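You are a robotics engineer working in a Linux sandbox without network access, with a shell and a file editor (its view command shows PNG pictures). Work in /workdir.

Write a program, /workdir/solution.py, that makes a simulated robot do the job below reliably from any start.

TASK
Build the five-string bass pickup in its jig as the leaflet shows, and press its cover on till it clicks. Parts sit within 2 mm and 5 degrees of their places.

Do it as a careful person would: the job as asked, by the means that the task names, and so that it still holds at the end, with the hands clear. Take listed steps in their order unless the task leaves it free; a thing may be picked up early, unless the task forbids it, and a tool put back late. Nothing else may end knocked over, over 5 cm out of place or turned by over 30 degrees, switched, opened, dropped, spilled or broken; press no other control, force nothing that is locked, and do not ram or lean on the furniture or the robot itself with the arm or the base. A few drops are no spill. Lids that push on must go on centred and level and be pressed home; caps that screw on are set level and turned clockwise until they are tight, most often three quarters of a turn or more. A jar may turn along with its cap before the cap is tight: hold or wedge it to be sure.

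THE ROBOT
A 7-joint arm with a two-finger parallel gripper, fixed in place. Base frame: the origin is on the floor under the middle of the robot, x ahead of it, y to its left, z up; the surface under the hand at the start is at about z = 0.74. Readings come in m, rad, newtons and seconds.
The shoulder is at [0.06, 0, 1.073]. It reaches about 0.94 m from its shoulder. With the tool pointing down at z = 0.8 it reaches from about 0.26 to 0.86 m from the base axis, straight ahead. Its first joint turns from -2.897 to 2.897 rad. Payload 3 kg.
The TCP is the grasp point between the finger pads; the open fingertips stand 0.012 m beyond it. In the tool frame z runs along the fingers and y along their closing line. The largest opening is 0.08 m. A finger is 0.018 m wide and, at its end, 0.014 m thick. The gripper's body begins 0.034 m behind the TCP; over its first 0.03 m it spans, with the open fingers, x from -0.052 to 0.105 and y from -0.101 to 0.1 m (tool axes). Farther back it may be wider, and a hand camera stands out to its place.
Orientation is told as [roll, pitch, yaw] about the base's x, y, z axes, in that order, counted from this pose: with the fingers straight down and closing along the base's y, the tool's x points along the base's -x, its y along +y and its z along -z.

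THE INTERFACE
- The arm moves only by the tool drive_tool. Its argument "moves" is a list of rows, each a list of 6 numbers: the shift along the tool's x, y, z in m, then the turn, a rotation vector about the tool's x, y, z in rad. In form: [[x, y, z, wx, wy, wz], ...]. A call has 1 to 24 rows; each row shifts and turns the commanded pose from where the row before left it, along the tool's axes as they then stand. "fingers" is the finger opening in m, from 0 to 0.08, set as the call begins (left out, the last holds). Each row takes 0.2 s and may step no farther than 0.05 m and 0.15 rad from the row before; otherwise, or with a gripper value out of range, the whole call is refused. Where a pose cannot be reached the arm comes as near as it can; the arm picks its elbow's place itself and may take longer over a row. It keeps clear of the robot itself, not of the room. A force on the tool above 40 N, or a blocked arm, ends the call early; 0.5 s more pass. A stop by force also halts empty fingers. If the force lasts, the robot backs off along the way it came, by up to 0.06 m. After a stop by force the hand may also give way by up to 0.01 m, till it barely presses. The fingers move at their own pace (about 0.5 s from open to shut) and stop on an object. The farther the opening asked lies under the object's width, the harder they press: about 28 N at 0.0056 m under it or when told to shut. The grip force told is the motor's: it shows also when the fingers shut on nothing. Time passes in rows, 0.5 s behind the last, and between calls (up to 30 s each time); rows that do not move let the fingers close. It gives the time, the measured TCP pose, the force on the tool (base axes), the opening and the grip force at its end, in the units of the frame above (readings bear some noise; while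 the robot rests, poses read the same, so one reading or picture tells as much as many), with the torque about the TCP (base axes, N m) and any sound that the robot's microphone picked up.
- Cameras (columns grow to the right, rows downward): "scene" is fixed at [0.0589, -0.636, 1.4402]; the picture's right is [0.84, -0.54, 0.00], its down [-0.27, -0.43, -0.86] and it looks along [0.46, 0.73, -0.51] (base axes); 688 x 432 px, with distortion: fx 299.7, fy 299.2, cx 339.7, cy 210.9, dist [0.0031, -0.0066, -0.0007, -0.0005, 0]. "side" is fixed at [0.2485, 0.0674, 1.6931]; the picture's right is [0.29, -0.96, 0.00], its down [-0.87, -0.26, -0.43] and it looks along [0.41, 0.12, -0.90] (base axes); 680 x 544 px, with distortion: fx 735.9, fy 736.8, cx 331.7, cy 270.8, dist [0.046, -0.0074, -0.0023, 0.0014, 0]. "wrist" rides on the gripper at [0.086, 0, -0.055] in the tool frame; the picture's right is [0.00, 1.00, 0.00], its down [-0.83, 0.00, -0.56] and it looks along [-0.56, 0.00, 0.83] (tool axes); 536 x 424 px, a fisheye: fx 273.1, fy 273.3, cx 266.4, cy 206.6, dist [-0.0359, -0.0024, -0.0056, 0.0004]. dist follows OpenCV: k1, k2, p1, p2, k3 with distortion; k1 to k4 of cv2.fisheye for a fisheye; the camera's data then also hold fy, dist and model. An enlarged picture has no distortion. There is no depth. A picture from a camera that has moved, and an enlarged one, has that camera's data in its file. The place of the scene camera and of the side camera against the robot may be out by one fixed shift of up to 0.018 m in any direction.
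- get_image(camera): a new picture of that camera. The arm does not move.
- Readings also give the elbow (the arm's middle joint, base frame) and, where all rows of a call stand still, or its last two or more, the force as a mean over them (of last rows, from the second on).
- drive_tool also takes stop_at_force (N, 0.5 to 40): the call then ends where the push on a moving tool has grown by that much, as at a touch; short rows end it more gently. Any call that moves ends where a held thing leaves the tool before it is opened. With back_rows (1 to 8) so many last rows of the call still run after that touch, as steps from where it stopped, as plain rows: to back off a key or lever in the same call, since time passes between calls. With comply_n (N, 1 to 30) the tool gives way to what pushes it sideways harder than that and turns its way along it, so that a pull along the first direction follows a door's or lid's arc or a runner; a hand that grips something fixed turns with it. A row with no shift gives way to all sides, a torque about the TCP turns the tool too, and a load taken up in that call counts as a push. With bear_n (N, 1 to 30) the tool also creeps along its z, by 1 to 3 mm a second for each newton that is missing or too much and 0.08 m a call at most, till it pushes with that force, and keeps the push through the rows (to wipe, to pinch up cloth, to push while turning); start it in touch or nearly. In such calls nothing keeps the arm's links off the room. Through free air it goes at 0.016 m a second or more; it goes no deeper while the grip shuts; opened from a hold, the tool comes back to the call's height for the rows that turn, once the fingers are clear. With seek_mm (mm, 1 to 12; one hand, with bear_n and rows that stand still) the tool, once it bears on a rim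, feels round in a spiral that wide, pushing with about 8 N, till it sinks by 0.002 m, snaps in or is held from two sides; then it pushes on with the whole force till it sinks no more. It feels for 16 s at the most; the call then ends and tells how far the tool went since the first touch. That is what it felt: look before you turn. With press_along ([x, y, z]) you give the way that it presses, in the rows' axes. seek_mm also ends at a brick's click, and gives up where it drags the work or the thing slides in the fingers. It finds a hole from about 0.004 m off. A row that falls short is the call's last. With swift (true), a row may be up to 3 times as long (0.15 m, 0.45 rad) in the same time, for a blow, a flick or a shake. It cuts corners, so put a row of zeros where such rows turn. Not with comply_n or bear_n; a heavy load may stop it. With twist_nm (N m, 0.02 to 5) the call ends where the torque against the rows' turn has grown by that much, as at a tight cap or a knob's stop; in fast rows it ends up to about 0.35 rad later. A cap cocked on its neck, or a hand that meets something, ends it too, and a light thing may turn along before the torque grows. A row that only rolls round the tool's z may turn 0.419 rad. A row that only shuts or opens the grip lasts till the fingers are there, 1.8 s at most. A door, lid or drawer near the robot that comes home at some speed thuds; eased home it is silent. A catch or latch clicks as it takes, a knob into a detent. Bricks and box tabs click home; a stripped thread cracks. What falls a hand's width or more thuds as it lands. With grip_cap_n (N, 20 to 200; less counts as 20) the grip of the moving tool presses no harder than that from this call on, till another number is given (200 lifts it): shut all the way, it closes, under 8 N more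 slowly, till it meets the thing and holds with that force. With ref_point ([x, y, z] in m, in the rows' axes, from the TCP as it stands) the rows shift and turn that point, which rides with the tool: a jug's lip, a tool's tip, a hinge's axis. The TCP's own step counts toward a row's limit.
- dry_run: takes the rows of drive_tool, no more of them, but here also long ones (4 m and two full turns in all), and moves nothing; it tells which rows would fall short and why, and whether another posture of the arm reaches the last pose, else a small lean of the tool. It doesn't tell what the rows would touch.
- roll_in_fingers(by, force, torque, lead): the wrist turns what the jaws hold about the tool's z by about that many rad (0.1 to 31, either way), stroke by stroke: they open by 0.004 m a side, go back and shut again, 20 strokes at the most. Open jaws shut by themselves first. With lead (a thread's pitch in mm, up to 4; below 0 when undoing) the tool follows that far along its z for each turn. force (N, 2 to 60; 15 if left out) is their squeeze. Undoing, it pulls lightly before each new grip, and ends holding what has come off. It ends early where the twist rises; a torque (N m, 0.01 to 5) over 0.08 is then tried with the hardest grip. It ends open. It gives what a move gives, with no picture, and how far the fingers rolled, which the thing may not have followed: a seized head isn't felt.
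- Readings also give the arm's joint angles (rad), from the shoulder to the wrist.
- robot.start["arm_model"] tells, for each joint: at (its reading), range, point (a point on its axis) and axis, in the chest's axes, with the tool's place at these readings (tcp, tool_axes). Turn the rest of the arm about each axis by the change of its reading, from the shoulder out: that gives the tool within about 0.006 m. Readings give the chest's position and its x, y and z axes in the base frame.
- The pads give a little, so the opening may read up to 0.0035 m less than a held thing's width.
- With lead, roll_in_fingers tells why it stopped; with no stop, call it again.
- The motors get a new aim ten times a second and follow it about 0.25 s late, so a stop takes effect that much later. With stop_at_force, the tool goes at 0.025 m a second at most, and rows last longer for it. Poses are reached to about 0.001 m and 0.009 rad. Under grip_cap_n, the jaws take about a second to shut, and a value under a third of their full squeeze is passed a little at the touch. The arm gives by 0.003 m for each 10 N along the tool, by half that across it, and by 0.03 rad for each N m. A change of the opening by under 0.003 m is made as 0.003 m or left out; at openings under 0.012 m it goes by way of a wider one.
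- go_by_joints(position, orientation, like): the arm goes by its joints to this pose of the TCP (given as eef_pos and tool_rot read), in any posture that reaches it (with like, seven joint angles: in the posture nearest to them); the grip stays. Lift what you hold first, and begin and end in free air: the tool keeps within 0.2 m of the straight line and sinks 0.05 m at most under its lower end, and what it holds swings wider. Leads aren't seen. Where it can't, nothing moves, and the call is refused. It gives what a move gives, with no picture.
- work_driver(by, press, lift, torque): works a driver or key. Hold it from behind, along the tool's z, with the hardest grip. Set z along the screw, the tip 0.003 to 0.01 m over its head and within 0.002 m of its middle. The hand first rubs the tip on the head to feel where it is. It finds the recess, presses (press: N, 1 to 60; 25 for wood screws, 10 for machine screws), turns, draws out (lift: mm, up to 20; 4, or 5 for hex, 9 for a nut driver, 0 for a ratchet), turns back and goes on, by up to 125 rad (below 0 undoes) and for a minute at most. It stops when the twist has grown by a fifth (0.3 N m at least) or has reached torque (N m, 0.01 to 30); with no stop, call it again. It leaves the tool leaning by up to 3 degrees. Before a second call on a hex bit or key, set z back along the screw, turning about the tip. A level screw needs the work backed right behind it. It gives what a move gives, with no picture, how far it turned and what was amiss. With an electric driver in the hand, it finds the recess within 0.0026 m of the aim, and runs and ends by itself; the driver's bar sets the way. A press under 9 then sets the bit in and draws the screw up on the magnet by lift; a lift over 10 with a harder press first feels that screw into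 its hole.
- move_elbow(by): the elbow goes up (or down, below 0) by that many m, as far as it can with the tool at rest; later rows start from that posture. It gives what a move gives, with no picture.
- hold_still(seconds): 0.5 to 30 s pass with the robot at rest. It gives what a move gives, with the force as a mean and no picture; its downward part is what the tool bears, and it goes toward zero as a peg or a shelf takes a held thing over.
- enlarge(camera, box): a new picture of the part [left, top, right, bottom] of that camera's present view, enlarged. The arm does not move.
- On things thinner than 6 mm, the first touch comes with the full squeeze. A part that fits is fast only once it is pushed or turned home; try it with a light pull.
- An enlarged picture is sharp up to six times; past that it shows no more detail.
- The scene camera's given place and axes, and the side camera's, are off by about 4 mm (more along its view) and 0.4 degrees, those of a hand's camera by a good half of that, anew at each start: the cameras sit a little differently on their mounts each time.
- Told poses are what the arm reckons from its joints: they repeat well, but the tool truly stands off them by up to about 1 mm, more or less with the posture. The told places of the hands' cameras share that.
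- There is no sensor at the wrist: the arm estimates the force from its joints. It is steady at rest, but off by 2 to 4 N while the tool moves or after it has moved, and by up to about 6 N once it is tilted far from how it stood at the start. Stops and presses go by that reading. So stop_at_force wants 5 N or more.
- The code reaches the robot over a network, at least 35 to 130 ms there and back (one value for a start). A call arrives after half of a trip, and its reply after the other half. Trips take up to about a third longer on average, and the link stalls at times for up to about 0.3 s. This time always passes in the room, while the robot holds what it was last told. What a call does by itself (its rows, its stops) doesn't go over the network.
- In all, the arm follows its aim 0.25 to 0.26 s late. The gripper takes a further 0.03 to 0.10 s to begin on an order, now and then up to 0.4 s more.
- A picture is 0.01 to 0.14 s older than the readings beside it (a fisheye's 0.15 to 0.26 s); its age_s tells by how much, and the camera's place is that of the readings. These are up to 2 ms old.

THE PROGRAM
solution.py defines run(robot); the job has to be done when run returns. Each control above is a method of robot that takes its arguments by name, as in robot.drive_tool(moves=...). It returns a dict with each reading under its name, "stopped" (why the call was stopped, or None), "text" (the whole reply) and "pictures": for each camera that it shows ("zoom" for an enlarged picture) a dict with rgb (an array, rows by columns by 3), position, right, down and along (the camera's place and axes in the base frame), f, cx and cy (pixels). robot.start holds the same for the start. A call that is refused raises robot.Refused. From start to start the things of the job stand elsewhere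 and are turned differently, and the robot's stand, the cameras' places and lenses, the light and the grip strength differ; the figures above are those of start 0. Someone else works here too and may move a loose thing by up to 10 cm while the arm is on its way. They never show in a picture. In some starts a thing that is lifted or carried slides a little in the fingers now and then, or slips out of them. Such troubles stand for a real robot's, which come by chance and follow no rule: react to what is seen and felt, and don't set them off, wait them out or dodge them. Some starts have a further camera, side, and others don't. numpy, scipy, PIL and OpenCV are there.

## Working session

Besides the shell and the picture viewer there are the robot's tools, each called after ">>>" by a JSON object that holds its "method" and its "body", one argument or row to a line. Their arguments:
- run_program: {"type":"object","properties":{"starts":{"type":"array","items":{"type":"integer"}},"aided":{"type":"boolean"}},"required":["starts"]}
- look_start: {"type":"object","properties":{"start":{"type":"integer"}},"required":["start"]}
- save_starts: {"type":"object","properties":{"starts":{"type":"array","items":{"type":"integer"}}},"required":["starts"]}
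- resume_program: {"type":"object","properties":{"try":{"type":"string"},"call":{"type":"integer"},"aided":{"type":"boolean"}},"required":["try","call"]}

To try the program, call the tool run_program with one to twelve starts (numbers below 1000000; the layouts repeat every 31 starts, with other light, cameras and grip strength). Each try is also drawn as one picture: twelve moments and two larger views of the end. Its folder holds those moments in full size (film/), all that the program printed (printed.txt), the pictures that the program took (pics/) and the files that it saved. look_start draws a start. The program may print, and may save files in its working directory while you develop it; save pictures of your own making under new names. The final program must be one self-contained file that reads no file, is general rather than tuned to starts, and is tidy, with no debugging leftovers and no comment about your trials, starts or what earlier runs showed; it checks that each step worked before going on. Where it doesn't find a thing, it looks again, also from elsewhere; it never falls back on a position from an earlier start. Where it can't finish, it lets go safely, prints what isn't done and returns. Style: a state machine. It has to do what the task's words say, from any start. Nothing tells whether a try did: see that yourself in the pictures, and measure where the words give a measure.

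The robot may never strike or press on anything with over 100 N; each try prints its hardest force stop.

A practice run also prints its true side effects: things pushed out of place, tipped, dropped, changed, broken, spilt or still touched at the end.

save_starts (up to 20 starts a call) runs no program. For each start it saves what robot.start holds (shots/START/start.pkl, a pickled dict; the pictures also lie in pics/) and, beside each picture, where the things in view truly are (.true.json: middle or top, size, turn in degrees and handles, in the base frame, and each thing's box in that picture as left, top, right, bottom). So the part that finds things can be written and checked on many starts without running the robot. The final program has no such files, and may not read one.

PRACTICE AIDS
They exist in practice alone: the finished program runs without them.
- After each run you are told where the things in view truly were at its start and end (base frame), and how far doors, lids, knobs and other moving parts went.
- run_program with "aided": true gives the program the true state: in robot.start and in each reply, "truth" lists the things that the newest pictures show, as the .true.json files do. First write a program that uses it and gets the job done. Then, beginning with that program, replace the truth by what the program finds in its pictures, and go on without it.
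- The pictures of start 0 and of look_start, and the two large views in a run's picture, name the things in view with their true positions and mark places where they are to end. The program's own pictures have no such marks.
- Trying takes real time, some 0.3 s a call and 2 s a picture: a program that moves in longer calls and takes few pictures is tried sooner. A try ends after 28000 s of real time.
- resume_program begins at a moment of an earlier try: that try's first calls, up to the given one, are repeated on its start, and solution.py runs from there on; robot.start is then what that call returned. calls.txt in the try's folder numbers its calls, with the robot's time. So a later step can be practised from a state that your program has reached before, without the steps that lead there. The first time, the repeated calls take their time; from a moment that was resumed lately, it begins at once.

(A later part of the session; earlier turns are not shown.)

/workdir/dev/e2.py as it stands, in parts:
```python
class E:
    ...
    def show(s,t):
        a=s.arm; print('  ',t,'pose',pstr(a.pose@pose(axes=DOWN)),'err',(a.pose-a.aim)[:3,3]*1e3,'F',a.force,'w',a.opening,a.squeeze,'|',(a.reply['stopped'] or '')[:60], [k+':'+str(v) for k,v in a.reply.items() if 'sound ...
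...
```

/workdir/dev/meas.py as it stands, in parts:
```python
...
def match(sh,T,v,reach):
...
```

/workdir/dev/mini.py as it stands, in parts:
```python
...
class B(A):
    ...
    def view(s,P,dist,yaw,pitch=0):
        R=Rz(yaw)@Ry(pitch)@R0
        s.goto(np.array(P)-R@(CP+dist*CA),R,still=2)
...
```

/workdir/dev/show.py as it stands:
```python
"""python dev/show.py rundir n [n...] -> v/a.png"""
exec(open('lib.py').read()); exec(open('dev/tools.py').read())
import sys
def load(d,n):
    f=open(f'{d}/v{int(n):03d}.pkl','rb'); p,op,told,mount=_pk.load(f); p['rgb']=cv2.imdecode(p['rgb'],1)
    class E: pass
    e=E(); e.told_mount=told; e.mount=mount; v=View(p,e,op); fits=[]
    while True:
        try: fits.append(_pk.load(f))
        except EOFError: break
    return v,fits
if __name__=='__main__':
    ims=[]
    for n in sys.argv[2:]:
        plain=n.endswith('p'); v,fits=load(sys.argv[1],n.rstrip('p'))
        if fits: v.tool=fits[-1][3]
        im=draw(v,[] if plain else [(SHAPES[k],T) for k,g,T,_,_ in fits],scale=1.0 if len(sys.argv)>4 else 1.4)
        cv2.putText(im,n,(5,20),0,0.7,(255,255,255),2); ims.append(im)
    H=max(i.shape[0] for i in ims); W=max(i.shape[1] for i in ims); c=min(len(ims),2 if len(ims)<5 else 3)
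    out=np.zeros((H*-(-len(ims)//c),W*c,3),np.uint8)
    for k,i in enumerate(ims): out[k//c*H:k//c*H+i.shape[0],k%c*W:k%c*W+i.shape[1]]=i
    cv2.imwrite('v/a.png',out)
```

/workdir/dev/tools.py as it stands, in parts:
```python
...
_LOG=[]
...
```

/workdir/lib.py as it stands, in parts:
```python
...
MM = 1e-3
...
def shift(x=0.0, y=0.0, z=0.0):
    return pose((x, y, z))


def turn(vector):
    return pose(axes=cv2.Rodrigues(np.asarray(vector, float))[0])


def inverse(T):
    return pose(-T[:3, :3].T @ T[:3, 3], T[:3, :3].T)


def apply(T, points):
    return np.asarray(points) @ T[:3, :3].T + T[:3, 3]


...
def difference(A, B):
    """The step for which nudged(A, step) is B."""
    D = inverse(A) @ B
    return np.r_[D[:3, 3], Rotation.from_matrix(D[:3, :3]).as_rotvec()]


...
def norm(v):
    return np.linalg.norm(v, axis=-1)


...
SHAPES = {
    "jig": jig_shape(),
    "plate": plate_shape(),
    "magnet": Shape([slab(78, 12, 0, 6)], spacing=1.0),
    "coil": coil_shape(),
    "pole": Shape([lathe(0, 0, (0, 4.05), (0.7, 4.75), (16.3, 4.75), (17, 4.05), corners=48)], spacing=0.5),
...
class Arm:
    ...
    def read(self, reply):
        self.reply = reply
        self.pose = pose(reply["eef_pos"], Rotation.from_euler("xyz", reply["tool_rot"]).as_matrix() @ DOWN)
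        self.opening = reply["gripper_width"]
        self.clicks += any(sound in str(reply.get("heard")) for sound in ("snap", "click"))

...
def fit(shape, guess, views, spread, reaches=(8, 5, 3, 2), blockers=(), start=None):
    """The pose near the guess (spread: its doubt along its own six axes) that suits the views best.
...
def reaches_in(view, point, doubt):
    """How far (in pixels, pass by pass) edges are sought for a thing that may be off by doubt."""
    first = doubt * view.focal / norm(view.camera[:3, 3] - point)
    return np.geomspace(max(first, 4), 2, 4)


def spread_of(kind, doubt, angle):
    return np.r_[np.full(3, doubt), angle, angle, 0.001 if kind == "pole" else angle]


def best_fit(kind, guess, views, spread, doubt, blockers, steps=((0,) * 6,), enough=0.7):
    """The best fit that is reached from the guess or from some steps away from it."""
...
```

>>> {"method": "resume_program", "body": {
  "try": "runs/046_start306",
  "call": 382,
  "aided": true
}}

```text
start 306: the program ran to its end; ended at 669 s after 5 calls; force stops 0; side effects: none; picture: runs/047_start306/film.png
truly, at the start (base frame, m): brass baseplate middle [0.61, 0.038, 0.748], turned -3.0 degrees; bar magnet middle [0.548, -0.118, 0.752], turned -150.0 degrees; pickup coil middle [0.75, -0.069, 0.761], turned 106.0 degrees; bar magnet middle [0.54, -0.248, 0.754], turned -31.0 degrees; pickup coil middle [0.577, -0.063, 0.756], turned 179.0 degrees; steel pole middle [0.668, -0.419, 0.748], turned -128.0 degrees; steel pole middle [0.664, -0.271, 0.748], turned 4.0 degrees; steel pole middle [0.668, -0.52, 0.748], turned 31.0 degrees; steel pole middle [0.686, -0.167, 0.748], turned 97.0 degrees; steel pole middle [0.463, -0.371, 0.748], turned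 111.0 degrees; steel pole middle [0.505, -0.194, 0.748], turned -125.0 degrees; steel pole middle [0.601, -0.41, 0.756], turned -129.0 degrees; steel pole middle [0.422, -0.316, 0.748], turned -169.0 degrees; steel pole middle [0.492, -0.299, 0.748], turned 24.0 degrees; steel pole middle [0.645, -0.372, 0.748], turned 152.0 degrees; pickup cover middle [0.733, -0.273, 0.75], turned 87.0 degrees
truly, at the end (base frame, m): brass baseplate middle [0.598, -0.239, 0.77], turned 90.0 degrees; bar magnet middle [0.609, -0.239, 0.767], turned -90.0 degrees; pickup coil middle [0.61, -0.239, 0.776], turned 90.0 degrees; bar magnet middle [0.587, -0.239, 0.767], turned 90.0 degrees; pickup coil middle [0.587, -0.247, 0.776], turned -90.0 degrees; steel pole middle [0.668, -0.419, 0.748], turned -128.0 degrees; steel pole middle [0.671, -0.28, 0.745], turned 43.0 degrees; steel pole middle [0.668, -0.52, 0.748], turned 31.0 degrees; steel pole middle [0.686, -0.167, 0.748], turned 97.0 degrees; steel pole middle [0.463, -0.371, 0.748], turned 111.0 degrees; steel pole middle [0.505, -0.194, 0.748], turned -125.0 degrees; steel pole middle [0.601, -0.41, 0.756], turned -129.0 degrees; steel pole middle [0.422, -0.316, 0.748], turned -169.0 degrees; steel pole middle [0.492, -0.299, 0.748], turned 24.0 degrees; steel pole middle [0.645, -0.372, 0.748], turned 152.0 degrees; pickup cover middle [0.733, -0.273, 0.75], turned 87.0 degrees
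start {'stopped': None, 'eef_pos': [0.5868, -0.2614, 0.7967], 'tool_rot': [0.004, -0.026, 1.566], 'wrist_force': [1.0, -3.2, 2.2], 'gripper_width': 0.021}
open {'stopped': None, 'eef_pos': [0.5871, -0.2605, 0.7957], 'tool_rot': [0.003, -0.026, 1.564], 'wrist_force': [-0.1, -0.6, 0.2], 'gripper_width': 0.027}
up {'stopped': None, 'eef_pos': [0.5866, -0.2609, 0.8158], 'tool_rot': [0.005, -0.024, 1.566], 'wrist_force': [0.0, 0.9, -0.3], 'gripper_width': 0.027}
```

>>> {"method": "resume_program", "body": {
  "try": "runs/046_start286",
  "call": 472,
  "aided": true
}}

```text
start 286: the program ran to its end; ended at 755 s after 5 calls; force stops 0; side effects: none; picture: runs/048_start286/film.png
truly, at the start (base frame, m): brass baseplate middle [0.484, -0.217, 0.748], turned 129.0 degrees; bar magnet middle [0.47, -0.058, 0.743], turned 107.0 degrees; pickup coil middle [0.771, -0.091, 0.75], turned 157.0 degrees; bar magnet middle [0.599, -0.013, 0.758], turned -51.0 degrees; pickup coil middle [0.787, 0.013, 0.758], turned 74.0 degrees; steel pole middle [0.761, -0.216, 0.748], turned 159.0 degrees; steel pole middle [0.706, -0.524, 0.748], turned 35.0 degrees; steel pole middle [0.477, -0.579, 0.748], turned 100.0 degrees; steel pole middle [0.676, -0.321, 0.748], turned 96.0 degrees; steel pole middle [0.451, -0.412, 0.748], turned 152.0 degrees; steel pole middle [0.792, -0.476, 0.748], turned -113.0 degrees; steel pole middle [0.733, -0.246, 0.748], turned -143.0 degrees; steel pole middle [0.707, -0.197, 0.748], turned -147.0 degrees; steel pole middle [0.695, -0.163, 0.748], turned -140.0 degrees; steel pole middle [0.515, -0.346, 0.748], turned 159.0 degrees; pickup cover middle [0.734, -0.355, 0.75], turned -85.0 degrees
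truly, at the end (base frame, m): brass baseplate middle [0.598, -0.24, 0.77], turned -90.0 degrees; bar magnet middle [0.609, -0.24, 0.767], turned 90.0 degrees; pickup coil middle [0.609, -0.24, 0.776], turned -90.0 degrees; bar magnet middle [0.586, -0.24, 0.767], turned -90.0 degrees; pickup coil middle [0.586, -0.24, 0.776], turned 90.0 degrees; steel pole middle [0.586, -0.205, 0.778], turned 158.0 degrees; steel pole middle [0.586, -0.24, 0.778], turned 106.0 degrees; steel pole middle [0.477, -0.579, 0.748], turned 100.0 degrees; steel pole middle [0.609, -0.205, 0.778], turned 110.0 degrees; steel pole middle [0.586, -0.222, 0.778], turned -165.0 degrees; steel pole middle [0.58, -0.259, 0.787], turned -74.0 degrees; steel pole middle [0.609, -0.258, 0.778], turned -113.0 degrees; steel pole middle [0.609, -0.223, 0.778], turned -114.0 degrees; steel pole middle [0.609, -0.24, 0.778], turned -111.0 degrees; steel pole middle [0.609, -0.276, 0.778], turned -156.0 degrees; pickup cover middle [0.734, -0.355, 0.75], turned -85.0 degrees
start {'stopped': "stopped in row 12: the force on the tool changed by as much as was asked; the commanded pose now lies on the row's line, as far along as the tool got", 'eef_pos': [0.5778, -0.2598, 0.8007], 'tool_rot': [0.009, -0.887, 0.255], 'wrist_force': [1.7, -2.5, 0.3], 'gripper_width': 0.0083}
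open {'stopped': None, 'eef_pos': [0.5778, -0.2598, 0.8007], 'tool_rot': [0.009, -0.887, 0.255], 'wrist_force': [1.9, -2.5, -0.4], 'gripper_width': 0.0143}
up {'stopped': None, 'eef_pos': [0.5628, -0.2645, 0.8133], 'tool_rot': [0.009, -0.887, 0.255], 'wrist_force': [1.6, -2.0, -1.7], 'gripper_width': 0.0143}
```

```bash
cd /workdir && ls -d runs/*/ | wc -l && ls runs/*/log.txt | tail -30 | tr '\n' ' '; du -sh runs; df -h . | tail -1; grep -h -A3 "== insert" runs/03[0-2]*/log.txt | grep "fit \(coil\|magnet\|plate\|cover\|pole\)" | head -20
```

```text
155
runs/029_start222/log.txt runs/030_start221/log.txt runs/030_start223/log.txt runs/030_start224/log.txt runs/030_start225/log.txt runs/030_start226/log.txt runs/030_start227/log.txt runs/031_start228/log.txt runs/031_start229/log.txt runs/031_start230/log.txt runs/031_start231/log.txt runs/031_start232/log.txt runs/031_start233/log.txt runs/032_start232/log.txt runs/032_start234/log.txt runs/032_start235/log.txt runs/032_start236/log.txt runs/032_start237/log.txt runs/032_start238/log.txt runs/035_start273/log.txt runs/036_start273/log.txt runs/037_start273/log.txt runs/038_start273/log.txt runs/039_start226/log.txt runs/040_start176/log.txt runs/041_start226/log.txt runs/042_start226/log.txt runs/043_start226/log.txt runs/044_start176/log.txt runs/045_start273/log.txt 8.5G	runs
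/dev/vda        252G   11G   72G  13% /
      fit plate v[25] [ 0.3  -0.32 -0.34] [ 0.25 -0.05 -0.16] 0.79
      fit plate v[26] [ 0.1  -0.34 -0.16] [ 0.22  0.1  -0.16] 0.78
      fit magnet v[31] [ 0.71 -0.25  0.75] [-0.17  0.41  0.15] 0.87
      fit plate v[31] [ 0.32 -0.02 -0.21] [ 0.05  0.01 -0.08] 0.74
      fit magnet v[72] [ 0.79 -0.28 -0.47] [-0.1   0.07  0.01] 0.83
      fit plate v[72] [ 0.16  0.47 -0.26] [-0.02  0.03  0.02] 0.79
      fit coil v[78] [-0.01 -0.33  0.21] [-0.25 -0.08  0.06] 0.82
      fit plate v[78] [ 0.18  0.65 -0.13] [ 0.04  0.01 -0.14] 0.79
      fit coil v[84] [-0.15 -0.25  0.38] [ 0.21 -0.13  0.12] 0.79
      fit plate v[84] [ 0.33  0.21 -0.06] [0.   0.01 0.1 ] 0.75
      fit pole v[90] [ 0.42 -0.04 -0.29] [-0.21 -0.37 -0.  ] 0.91
      fit coil v[90] [ 0.58  0.22 -0.12] [-0.03  0.02  0.07] 0.81
      fit pole v[94] [0.37 0.04 0.19] [-0.63  0.05 -0.  ] 0.77
      fit coil v[94] [ 0.41  0.47 -0.08] [0.01 0.02 0.08] 0.75
      fit pole v[98] [ 0.35  0.16 -0.21] [ 0.16  0.03 -0.  ] 0.87
      fit coil v[98] [ 0.5   0.2  -0.06] [-0.01  0.03  0.03] 0.80
      fit pole v[102] [0.23 0.09 0.17] [ 0.14  0.21 -0.  ] 0.82
      fit coil v[102] [ 0.49 -0.15 -0.02] [-0.01  0.02  0.02] 0.75
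      fit pole v[106] [0.33 0.08 0.18] [-0.22  0.08 -0.  ] 0.66
      fit coil v[106] [ 0.54 -0.11 -0.11] [-0.02  0.03  0.01] 0.71
```

```bash
cd /workdir && cat > dev/t_hand.py <<'EOF'
import glob,re,pickle,numpy as np
np.set_printoptions(precision=1,suppress=True,linewidth=200)
rows=[]
for f in sorted(glob.glob('runs/0[23]*/log.txt')):
    L=open(f).read().split('\n'); state=None
    for a,b in zip(L,L[1:]):
        if a.startswith('=='): state=a.split()[1]
        m=re.match(r'\s+fit (\w+) v\[(\d+)\] \[(.*?)\] \[(.*?)\] ([\d.]+)',a)
        if state=='insert' and m and f'fit jig v[{m[2]}]' in b:
            rows.append((m[1],f[:-8],int(m[2]),np.array((m[3]+' '+m[4]).split(),float),float(m[5])))
pickle.dump(rows,open('v/hand.pkl','wb'))
for k in ('plate','magnet','coil','pole','cover'):
    R=[r for r in rows if r[0]==k]; q=np.array([r[4] for r in R])
    print(k,len(R),'q pct 0,1,5,25,50',np.percentile(q,[0,1,5,25,50])*100)
    big=[r for r in R if np.linalg.norm(r[3][:3])>2 or np.linalg.norm(r[3][3:])>5 or r[4]<0.5]
    for r in big[:14]: print('    ',r[1][5:],r[2],r[3],r[4])
    print('   n big',len(big))
EOF
python dev/t_hand.py
```

```text
plate 127 q pct 0,1,5,25,50 [57.  58.5 62.3 66.  71. ]
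   n big 0
magnet 301 q pct 0,1,5,25,50 [61. 65. 71. 77. 81.]
     026_start189 38 [ 1.2  0.1 -2.5 -0.2  3.6 -0. ] 0.79
     026_start189 39 [-1.4  0.1 -3.5 -0.1  1.6 -0.1] 0.76
     031_start228 66 [ 0.8  0.2 -2.   0.3 -0.1  0. ] 0.79
     031_start228 71 [-1.1  0.1 -1.9 -0.6  0.8 -0.1] 0.74
     032_start237 38 [6.6 0.2 0.5 0.7 0.5 0.4] 0.75
   n big 5
coil 246 q pct 0,1,5,25,50 [42.  47.9 64.2 71.  76. ]
     020_start114 138 [-0.7 -0.1 -2.8 -0.  -0.   0.1] 0.71
     021_start138 79 [-1.4  0.1 -3.1  0.8  1.3 -0. ] 0.8
     021_start140 53 [ 1.2 -0.1 -2.1  0.4  0.5 -0.1] 0.72
     026_start201 61 [ 4.4 -0.4  0.4 -0.9  2.5 -0.5] 0.63
     027_start197 61 [-0.2  0.1  2.2 -0.1  0.3  0.3] 0.77
     027_start199 81 [ 0.2  0.2 -3.4  0.1 -0.4 -0.1] 0.74
     027_start199 82 [ 0.2  0.2 -3.3  0.2 -0.4 -0.1] 0.74
     029_start216 57 [-0.2 -0.   0.8  0.  -0.2  0. ] 0.47
     029_start216 58 [-0.1  0.1  0.8  0.3 -0.3 -0.1] 0.49
     029_start219 72 [-1.5 -0.  -2.3 -1.6 -0.1 -0.2] 0.67
     029_start219 73 [-1.9 -0.1 -2.1 -1.8  0.1 -0.1] 0.69
     029_start222 54 [-0.3  0.  -2.2  0.4  0.1 -0. ] 0.67
     029_start222 55 [-0.3  0.  -2.2  0.4  0.1 -0.1] 0.66
     030_start223 67 [ 0.   0.   1.1 -1.1 -0.2  0.2] 0.49
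   n big 16
pole 1216 q pct 0,1,5,25,50 [46. 53. 62. 74. 79.]
     020_start102 113 [-0.2 -0.1 -3.9  1.3  0.9  0. ] 0.84
     020_start102 121 [ 0.3 -0.  -3.6 -1.2 -1.3 -0. ] 0.88
     020_start102 137 [-1.  -3.2  0.3 -2.8  1.2 -0. ] 0.55
     020_start102 138 [ 0.5  1.9 -1.8 -0.1 -0.1  0. ] 0.65
     020_start114 144 [-0.2 -0.2 -3.4 -0.1  0.6  0. ] 0.83
     020_start114 157 [ 2.8 -0.5 -4.2 -3.4 -3.3 -0. ] 0.73
     020_start94 110 [-0.5 -0.9 -3.1 -0.9  1.2  0. ] 0.83
     020_start95 100 [ 0.3  2.7  0.  10.1 -0.1 -0. ] 0.58
     020_start95 101 [-0.1 -3.   0.1 -7.1  0.1  0. ] 0.7
     021_start136 137 [-0.5  0.  -4.1  0.8  2.   0. ] 0.75
     021_start138 123 [-2.6 -1.5  0.5 -0.2  2.   0. ] 0.66
     021_start138 125 [-1.3 -1.5  0.5 -0.1 -0.9  0. ] 0.61
     021_start140 59 [ 0.5 -1.2 -1.6 -0.9 -1.3  0. ] 0.58
     021_start151 73 [-1.3 -0.6 -1.6 -2.4  1.4  0. ] 0.66
   n big 51
cover 132 q pct 0,1,5,25,50 [42.  44.6 47.5 63.7 73. ]
     020_start118 270 [-0.1  0.2  0.6  0.3 -0.1  0.3] 0.47
     020_start95 142 [-0.  -0.1  0.8 -0.1 -0.   0.1] 0.47
     020_start95 146 [ 0.7 -0.   0.2 -0.1 -0.3  0.4] 0.48
     020_start95 150 [ 0.6 -0.1  0.3 -0.2 -0.6  0.1] 0.49
     020_start95 158 [ 0.5 -0.1  0.8  0.3 -0.7  0.1] 0.47
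     020_start95 162 [ 1.1 -0.1  0.6  0.2 -1.  -0.1] 0.46
     020_start95 166 [ 0.1  0.1  0.8  0.4 -0.4 -0.2] 0.47
     027_start206 119 [ 0.4 -0.   0.2  0.  -2.1  0.2] 0.44
     028_start215 99 [ 4.8 -0.2 -0.3 -0.  -1.4  0.2] 0.51
     028_start215 100 [-0.3 -0.2  0.3  0.   0.3 -0.1] 0.42
   n big 10
```

```bash
cd /workdir && cat > dev/t_hand2.py <<'EOF'
exec(open('dev/show.py').read().split("if __name__")[0])
import time,pickle
rows=pickle.load(open('v/hand.pkl','rb'))
def old(kind,view,gripped,held):
    T=view.tool@gripped
    spread = spread_of(kind, np.array([0.6, 0.6, 1.2]) * MM, 0.04)
    moves = itertools.product((0,) if kind == "pole" else (0, -6, 6, -12, 12), (0, 2, 4, 7), (0, -10, 10, -20, 20))
    hands = [shift(z=-z * MM) @ view.tool @ shift(x * MM) @ turn(Y * np.radians(pitch)) for x, z, pitch in sorted(moves, key=norm)]
    steps = [difference(T, hand @ gripped) for hand in hands]
    return best_fit(kind, T, [view], spread, 2.5 * MM, (), steps, 0.68)
def new(kind,view,gripped,held,w=(0.02,0.01,0.004),enough=0.7):
    spread = spread_of(kind, np.array([0.6, 0.6, 1.2]) * MM, 0.04)
    moves = itertools.product((0,) if kind == "pole" else (0, -3,3,-6, 6, -9, 9), (0, 2, 4, 7), (0, -3,3,-7,7,-12, 12, -18, 18))
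    best,score=None,-1
    reaches=reaches_in(view,(view.tool@gripped)[:3,3],2.5*MM)
    for cost,x,z,pitch in sorted((np.abs(m)@w,*m) for m in moves):
        if score>enough-cost: break
        start=shift(z=-z * MM) @ view.tool @ shift(x * MM) @ turn(Y * np.radians(pitch))@gripped
        T,q=fit(SHAPES[kind],start,[view],spread,reaches)
        if q-cost>score: best,score=(T,q),q-cost
    return best
def err(kind,A,B):
    sh=SHAPES[kind]; foot=sh.corners[sh.corners[:,2]<0.1*MM]
    if kind=='pole': foot=np.zeros((1,3))
    return norm((apply(A,foot)-apply(B,foot))[:,:2]).max()/MM
if __name__=='__main__':
    kind=sys.argv[1]; N=int(sys.argv[2]); rng=np.random.default_rng(1)
    R=[r for r in rows if r[0]==kind and abs(r[3][0])<2 and abs(r[3][1])<1 and os.path.exists(f'{r[1]}/v{r[2]:03d}.pkl')] if (os:=__import__('os')) else 0
    R=[R[i] for i in rng.permutation(len(R))[:N]]
    for mode in ('small','slide','big'):
        out={'old':[],'new':[]}; tt={'old':0,'new':0}
        for r in R:
            v,fits=load(r[1],r[2]); k,g,T,tool,_=fits[0]; v.tool=tool; _LOG.clear()
            T=fit(SHAPES[kind],T,[v],spread_of(kind,0.3*MM,0.02),(3,2,2))[0]
            x,z,p=rng.normal(size=3)*[0.6,0.6,2]
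            if mode=='slide': z+=rng.uniform(0,5); p+=rng.uniform(-8,8)
            if mode=='big': z+=rng.uniform(0,5); p+=rng.uniform(-15,15); x+=rng.uniform(-8,8)*(kind!='pole')
            gripped=inverse(shift(z=-z*MM)@v.tool@shift(x*MM)@turn(Y*np.radians(p)))@T
            for name in out:
                t0=time.time(); T2,q=globals()[name](kind,v,gripped,gripped); tt[name]+=time.time()-t0
                out[name].append((err(kind,T,T2),q))
        for name in out:
            o=np.array(out[name]); print(kind,mode,name,'median err %.2f'%np.median(o[:,0]),'>1mm',(o[:,0]>1).sum(),'>2.5mm',(o[:,0]>2.5).sum(),'of',len(o),'q of bad',o[o[:,0]>2.5,1],'t %.2f'%(tt[name]/len(o)),flush=True)
EOF
(OMP_NUM_THREADS=1 timeout 550 python dev/t_hand2.py coil 30 > v/h1.txt 2>&1 & OMP_NUM_THREADS=1 timeout 550 python dev/t_hand2.py magnet 40 > v/h2.txt 2>&1; wait); cat v/h1.txt v/h2.txt
```

```text
coil small old median err 0.19 >1mm 4 >2.5mm 1 of 30 q of bad [0.61] t 0.35
coil small new median err 0.19 >1mm 2 >2.5mm 1 of 30 q of bad [0.69] t 0.05
coil slide old median err 0.45 >1mm 4 >2.5mm 4 of 30 q of bad [0.51 0.51 0.44 0.35] t 0.65
coil slide new median err 0.21 >1mm 1 >2.5mm 0 of 30 q of bad [] t 0.17
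coil big old median err 0.76 >1mm 13 >2.5mm 5 of 30 q of bad [0.49 0.58 0.52 0.56 0.54] t 0.77
coil big new median err 0.46 >1mm 5 >2.5mm 1 of 30 q of bad [0.64] t 0.75
magnet small old median err 0.23 >1mm 1 >2.5mm 0 of 40 q of bad [] t 0.06
magnet small new median err 0.23 >1mm 1 >2.5mm 1 of 40 q of bad [0.71] t 0.01
magnet slide old median err 0.49 >1mm 6 >2.5mm 3 of 40 q of bad [0.81 0.7  0.64] t 0.12
magnet slide new median err 0.45 >1mm 5 >2.5mm 1 of 40 q of bad [0.72] t 0.03
magnet big old median err 1.04 >1mm 21 >2.5mm 11 of 40 q of bad [0.7  0.66 0.68 0.73 0.78 0.67 0.72 0.73 0.69 0.68 0.58] t 0.22
magnet big new median err 3.35 >1mm 30 >2.5mm 23 of 40 q of bad [0.69 0.7  0.66 0.62 0.7  0.69 0.66 0.69 0.73 0.66 0.69 0.72 0.79 0.69 0.73 0.71 0.67 0.68 0.7  0.59 0.68 0.7  0.66] t 0.18
```

```bash
cd /workdir && sed -i "s/w=(0.02,0.01,0.004),enough=0.7/w=(0.015,0.008,0.003),enough=0.85/; s/out\[name\].append((err(kind,T,T2),q))/out[name].append((err(kind,T,T2),q))\n                if name=='new' and mode!='big' and err(kind,T,T2)>2: print('   bad',r[1],r[2],r[4],dstr(T,T2),round(q,2),np.round([x,z,p],1))/" dev/t_hand2.py && (OMP_NUM_THREADS=1 timeout 560 sh -c "python dev/t_hand2.py coil 40; python dev/t_hand2.py plate 15" > v/h1.txt 2>&1 & OMP_NUM_THREADS=1 timeout 560 sh -c "python dev/t_hand2.py magnet 40; python dev/t_hand2.py pole 60; python dev/t_hand2.py cover 25" > v/h2.txt 2>&1; wait); cat v/h1.txt v/h2.txt
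```

```text
   bad runs/021_start133 59 0.73 [ 3.   -0.12 -1.07] [-0.4  -0.52 -0.03] 0.69 [-0.2 -1.2  0.8]
   bad runs/020_start95 46 0.78 [ 2.95 -0.08 -0.89] [-0.32 -0.41 -0.01] 0.66 [ 0.2 -1.5  6.2]
coil small old median err 0.21 >1mm 6 >2.5mm 2 of 40 q of bad [0.61 0.33] t 0.35
coil small new median err 0.19 >1mm 2 >2.5mm 2 of 40 q of bad [0.69 0.66] t 1.16
coil slide old median err 0.48 >1mm 8 >2.5mm 4 of 40 q of bad [0.47 0.49 0.53 0.57] t 0.53
coil slide new median err 0.16 >1mm 0 >2.5mm 0 of 40 q of bad [] t 1.21
coil big old median err 0.53 >1mm 12 >2.5mm 7 of 40 q of bad [0.52 0.49 0.51 0.55 0.49 0.56 0.47] t 0.69
coil big new median err 0.31 >1mm 6 >2.5mm 0 of 40 q of bad [] t 2.18
plate small old median err 0.13 >1mm 1 >2.5mm 0 of 15 q of bad [] t 1.77
plate small new median err 0.24 >1mm 0 >2.5mm 0 of 15 q of bad [] t 4.20
plate slide old median err 0.26 >1mm 1 >2.5mm 0 of 15 q of bad [] t 2.12
plate slide new median err 0.08 >1mm 0 >2.5mm 0 of 15 q of bad [] t 4.94
   bad runs/032_start237 37 0.7 [3.34 0.01 0.42] [0.45 0.21 0.01] 0.83 [-0.1 -0.2  0.1]
   bad runs/029_start222 34 0.63 [-3.63 -0.03  0.13] [-0.46 -2.26 -0.06] 0.71 [-1.1 -0.6  0.1]
   bad runs/026_start197 50 0.75 [-2.76  0.03 -0.05] [ 0.47 -2.41 -0.09] 0.79 [ 0.5 -0.5 -1.3]
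   bad runs/032_start237 35 0.75 [ 3.37  0.11 -0.67] [0.08 1.68 0.22] 0.84 [ 0.2 -1.5  6.2]
magnet small old median err 0.23 >1mm 1 >2.5mm 0 of 40 q of bad [] t 0.06
magnet small new median err 0.23 >1mm 4 >2.5mm 4 of 40 q of bad [0.83 0.71 0.79 0.84] t 0.25
   bad runs/032_start237 37 0.7 [3.15 0.   0.59] [0.45 0.3  0.01] 0.82 [-0.5  1.5  3.7]
   bad runs/029_start222 34 0.63 [-3.24 -0.01 -0.11] [-0.37 -2.4  -0.07] 0.72 [-0.1  2.5  0.2]
   bad runs/026_start197 50 0.75 [-2.63  0.03 -0.18] [ 0.44 -2.49 -0.09] 0.77 [1.  2.9 0.8]
   bad runs/032_start237 35 0.75 [ 2.93  0.06 -0.3 ] [-0.18  1.9   0.22] 0.82 [0.  1.5 4.4]
magnet slide old median err 0.49 >1mm 6 >2.5mm 3 of 40 q of bad [0.81 0.7  0.64] t 0.12
magnet slide new median err 0.26 >1mm 5 >2.5mm 4 of 40 q of bad [0.82 0.72 0.77 0.82] t 0.40
magnet big old median err 1.04 >1mm 21 >2.5mm 11 of 40 q of bad [0.7  0.66 0.68 0.73 0.78 0.67 0.72 0.73 0.69 0.68 0.58] t 0.22
magnet big new median err 0.50 >1mm 14 >2.5mm 11 of 40 q of bad [0.66 0.83 0.81 0.73 0.71 0.81 0.81 0.83 0.81 0.71 0.61] t 0.85
   bad runs/023_start174 139 0.58 [ 2.14 -0.48 -1.76] [ 0.4  -3.56 -0.21] 0.71 [-0.6 -0.6  0.5]
pole small old median err 0.34 >1mm 4 >2.5mm 1 of 60 q of bad [0.69] t 0.03
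pole small new median err 0.20 >1mm 1 >2.5mm 0 of 60 q of bad [] t 0.14
   bad runs/023_start174 139 0.58 [ 2.09 -0.53 -1.47] [-1.94 -7.02 -0.34] 0.7 [-0.1  5.6  5.6]
pole slide old median err 0.43 >1mm 18 >2.5mm 0 of 60 q of bad [] t 0.04
pole slide new median err 0.30 >1mm 1 >2.5mm 0 of 60 q of bad [] t 0.15
pole big old median err 0.64 >1mm 16 >2.5mm 1 of 60 q of bad [0.64] t 0.05
pole big new median err 0.24 >1mm 4 >2.5mm 0 of 60 q of bad [] t 0.18
cover small old median err 0.11 >1mm 1 >2.5mm 0 of 25 q of bad [] t 0.58
cover small new median err 0.21 >1mm 2 >2.5mm 0 of 25 q of bad [] t 1.73
cover slide old median err 0.38 >1mm 2 >2.5mm 2 of 25 q of bad [0.4  0.37] t 0.61
cover slide new median err 0.27 >1mm 0 >2.5mm 0 of 25 q of bad [] t 1.89
cover big old median err 0.56 >1mm 12 >2.5mm 4 of 25 q of bad [0.42 0.36 0.33 0.4 ] t 0.77
cover big new median err 0.37 >1mm 1 >2.5mm 0 of 25 q of bad [] t 2.26
```

```bash
cd /workdir && for a in "032_start237 35" "029_start222 34" "026_start197 50"; do set -- $a; echo "--- $a"; grep -B12 -A26 "fit magnet v\[$2\]" runs/$1/log.txt | grep -v "fit jig\|fit plate" | cut -c1-120; done
```

```text
--- 032_start237 35
== examine call93 t154 magnet
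      seen magnet v32 [ 0.85  0.44 -3.26] 0.94 False tilt 12.7
      seen magnet v33 [ 1.23 -4.66  1.03] 0.58 False tilt 15.3
== choose call101 t167 magnet
    PICK State.INSERT magnet [422.43 563.17 753.18] 0.0s
    held [-0.   0.  12.8] rot [0. 0. 0.] open 26
== pick call101 t167 magnet
      fit magnet v[34] [ 2.89 -0.05 -0.87] [ 0.13 -3.63 -0.28] 0.60
      fit magnet v[32, 33, 34] [-1.14  0.04  0.98] [0.01 3.36 0.14] 0.54
      feel 6 False left [0.18 0.91 0.41] F [-1.6 -1.4 -0.4]
      fingers 0.0 -> 11.2 z 761.9 grip 22.9
== insert call111 t185 magnet
      fit magnet v[35] [-0.14 -0.02  1.02] [ 0.32 -1.81 -0.27] 0.75
      fit magnet v[36] [-0.2   0.02  1.07] [ 0.52 -1.68 -0.23] 0.71
      centred in 3: [ 0.    0.12 -0.27] [-0.02  0.06  0.28]
      feel 6 True left [-0.3  -0.5  -6.91] F [ 0.7 -2.   1.9]
      fit magnet v[37] [-0.35  0.1   0.27] [ 0.5  -1.51  0.21] 0.70
      centred in 1: [-0.26  0.12 -0.14] [-0.03  0.16  0.22]
      feel 6 True left [-0.4   0.2  -5.83] F [ 0.2 -0.5  0.1]
      fit magnet v[38] [6.57 0.16 0.54] [0.67 0.5  0.36] 0.75
      centred in 1: [ 0.16 -0.16  0.79] [0.14 0.22 0.06]
      feel 6 True left [-0.1  -0.2  -5.96] F [ 2.  -0.5  0.5]
      fit magnet v[39] [-0.16 -0.08  0.88] [-0.48 -1.77 -0.28] 0.65
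      centred in 5: [-0.13  0.06 -0.25] [-0.35 -0.37  0.31]
      feel 6 True left [-0.1   0.1  -7.83] F [ 0.  -1.9  0.4]
      fit magnet v[40] [0.   0.07 0.82] [ 0.58 -1.91 -0.06] 0.71
      centred in 1: [ 0.12 -0.12  0.11] [0.05 0.16 0.27]
--- 029_start222 34
== choose call90 t161 magnet
    PICK State.INSERT magnet [416.99 372.71 754.15] 0.1s
    held [-8.   0.  13.8] rot [0. 0. 0.] open 26
== pick call90 t161 magnet
      fit magnet v[32] [-1.5   0.53 -1.13] [0.59 1.99 0.01] 0.73
      fit magnet v[30, 31, 32] [ 0.54 -0.21  0.79] [-0.1  -2.44 -0.35] 0.41
      feel 6 False left [-0.45 -0.83 -0.21] F [-0.5 -0.8  5. ]
      fingers 0.0 -> 11.0 z 764.3 grip 25.1
== insert call98 t177 magnet
      fit magnet v[33] [ 0.56  0.08 -0.56] [0.94 2.21 0.03] 0.67
      fit magnet v[34] [ 0.36  0.06 -0.48] [0.76 2.13 0.03] 0.63
      centred in 4: [0.31 0.23 0.31] [-0.03  0.16 -0.14]
      feel 6 True left [-0.1   0.   -8.31] F [ 0.  -0.3  1.1]
      fit magnet v[35] [-0.08  0.01 -0.88] [ 0.3   1.23 -0.  ] 0.65
      centred in 3: [-0.31  0.27  0.18] [ 0.22 -0.21  0.01]
      feel 6 True left [ 0.   -0.4  -7.37] F [-0.5 -0.4  2. ]
      fit magnet v[36] [ 0.51  0.08 -0.5 ] [0.66 2.28 0.04] 0.65
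      centred in 1: [-0.21  0.13  0.05] [ 0.1   0.07 -0.07]
      feel 6 True left [-0.2  -0.3  -8.55] F [-0.8 -1.3  0.3]
      fit magnet v[37] [ 0.38  0.02 -0.34] [0.63 2.43 0.05] 0.61
      centred in 1: [0.09 0.08 0.32] [ 0.13 -0.32  0.03]
      feel 6 True left [ -0.2    0.1  -10.02] F [-1.1 -1.1  0.1]
      fit magnet v[38] [ 0.06  0.02 -0.71] [ 0.36  1.85 -0.06] 0.64
      centred in 5: [ 0.26  0.17 -0.17] [-0.12 -0.36 -0.12]
      feel 6 True left [-0.1  -0.5  -8.03] F [ 0.9 -0.8  1.8]
      fit magnet v[39] [-0.32 -0.01 -0.87] [0.03 1.36 0.01] 0.67
--- 026_start197 50
== choose call132 t246 magnet
    PICK State.INSERT magnet [504.26 432.56 754.41] 0.0s
    held [ 0.   0.  12.8] rot [0. 0. 0.] open 26
== pick call132 t246 magnet
      fit magnet v[48] [ 2.43 -0.06 -2.59] [ 0.85 -1.88  0.9 ] 0.71
      fit magnet v[46, 47, 48] [-1.19 -0.19  1.3 ] [-1.21  0.46 -0.33] 0.39
      feel 6 False left [ 0.8  -0.32 -0.9 ] F [-0.1 -0.4 -0.6]
      fingers 0.0 -> 10.9 z 763.0 grip 25.3
== insert call142 t263 magnet
      fit magnet v[49] [ 1.7   0.27 -0.81] [ 0.95 -0.51  0.22] 0.84
      fit magnet v[50] [ 1.64  0.21 -0.71] [ 0.3  -0.57  0.25] 0.75
      centred in 8: [ 0.18 -0.39 -0.34] [-0.24  0.37 -0.23]
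      feel 6 True left [ 0.2  -0.5  -6.36] F [ 0.5 -0.6  0.5]
      fit magnet v[51] [ 0.09  0.07 -0.35] [-1.32  0.02  0.1 ] 0.70
      centred in 1: [ 0.21 -0.2   0.46] [-0.12 -0.1   0.07]
      feel 6 True left [-0.5   0.1  -6.36] F [ 0.  -1.9 -0.2]
      fit magnet v[52] [-1.36  0.11 -0.31] [-0.94  0.44  0.02] 0.76
      centred in 2: [ 0.14 -0.04  0.09] [-0.25  0.27 -0.15]
      feel 6 True left [-0.1  -0.1  -2.89] F [-1.4 -0.3  0.6]
      let go at [ 0.17 -0.19 -0.11] [-0.26  0.16 -0.04]
      fingers 16.0 -> 16.0 z 778.2 grip 0.0
== check call170 t302 magnet
      fit magnet v[53, 54] [-0.12  0.87 -0.67] [-0.93 -0.05  0.  ] 0.95
== choose call178 t316 magnet
    PICK State.INSERT magnet [384.27 573.4  743.72] 0.2s
    held [ 0.   0.  15.3] rot [0. 0. 0.] open 26
== examine call178 t316 magnet
      seen magnet v55 [-6.25 -0.57  6.67] 0.80 False tilt 14.1
      seen magnet v56 [-0.15 -0.15 -0.  ] 0.57 True tilt 0.0
```

```bash
cd /workdir && cat > dev/t_lean.py <<'EOF'
import glob,re,collections,numpy as np
from scipy.spatial.transform import Rotation
S=collections.defaultdict(list)
for f in sorted(glob.glob('runs/0[23]*/log.txt')):
    blocks=re.split(r'(?m)^== ',open(f).read()); held=None
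    for b,nx in zip(blocks,blocks[1:]):
        m=re.search(r'held \[(.*?)\] rot \[(.*?)\]',b)
        if m: held=np.array(m[2].split(),float)
        if b.startswith('insert') and 'feel' in b:
            kind=b.split('\n')[0].split()[-1]
            R=Rotation.from_euler('xyz',held,degrees=True).as_matrix()
            lean=np.degrees(np.arctan2(R[0,2],R[2,2]))
            S[kind,int(round(lean))].append((b.count('feel'),'let go' in b))
for k in sorted(S): a=np.array(S[k]); print(k,len(a),'mean feels %.2f'%a[:,0].mean(),'first try %.2f'%(a[:,0]==1).mean(),'failed',(a[:,1]==0).sum())
EOF
python dev/t_lean.py
```

```text
('coil', -16) 1 mean feels 1.00 first try 1.00 failed 0
('coil', -8) 2 mean feels 1.00 first try 1.00 failed 0
('coil', 0) 108 mean feels 1.01 first try 0.99 failed 0
('coil', 8) 3 mean feels 1.00 first try 1.00 failed 0
('coil', 16) 7 mean feels 1.00 first try 1.00 failed 0
('cover', 0) 52 mean feels 1.06 first try 0.94 failed 0
('cover', 8) 1 mean feels 1.00 first try 1.00 failed 0
('cover', 16) 1 mean feels 1.00 first try 1.00 failed 0
('cover', 24) 3 mean feels 1.33 first try 0.67 failed 0
('magnet', -24) 2 mean feels 4.50 first try 0.00 failed 1
('magnet', -8) 1 mean feels 1.00 first try 1.00 failed 0
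('magnet', 0) 121 mean feels 1.23 first try 0.94 failed 4
('magnet', 8) 5 mean feels 1.20 first try 0.80 failed 0
('magnet', 24) 1 mean feels 4.00 first try 0.00 failed 0
('plate', 0) 62 mean feels 1.03 first try 0.98 failed 0
('pole', -24) 1 mean feels 1.00 first try 1.00 failed 0
('pole', -8) 1 mean feels 1.00 first try 1.00 failed 0
('pole', 0) 532 mean feels 1.05 first try 0.98 failed 1
('pole', 8) 27 mean feels 1.07 first try 0.93 failed 0
('pole', 16) 14 mean feels 1.00 first try 1.00 failed 0
('pole', 24) 12 mean feels 1.42 first try 0.92 failed 1
('pole', 32) 2 mean feels 4.50 first try 0.00 failed 1
```

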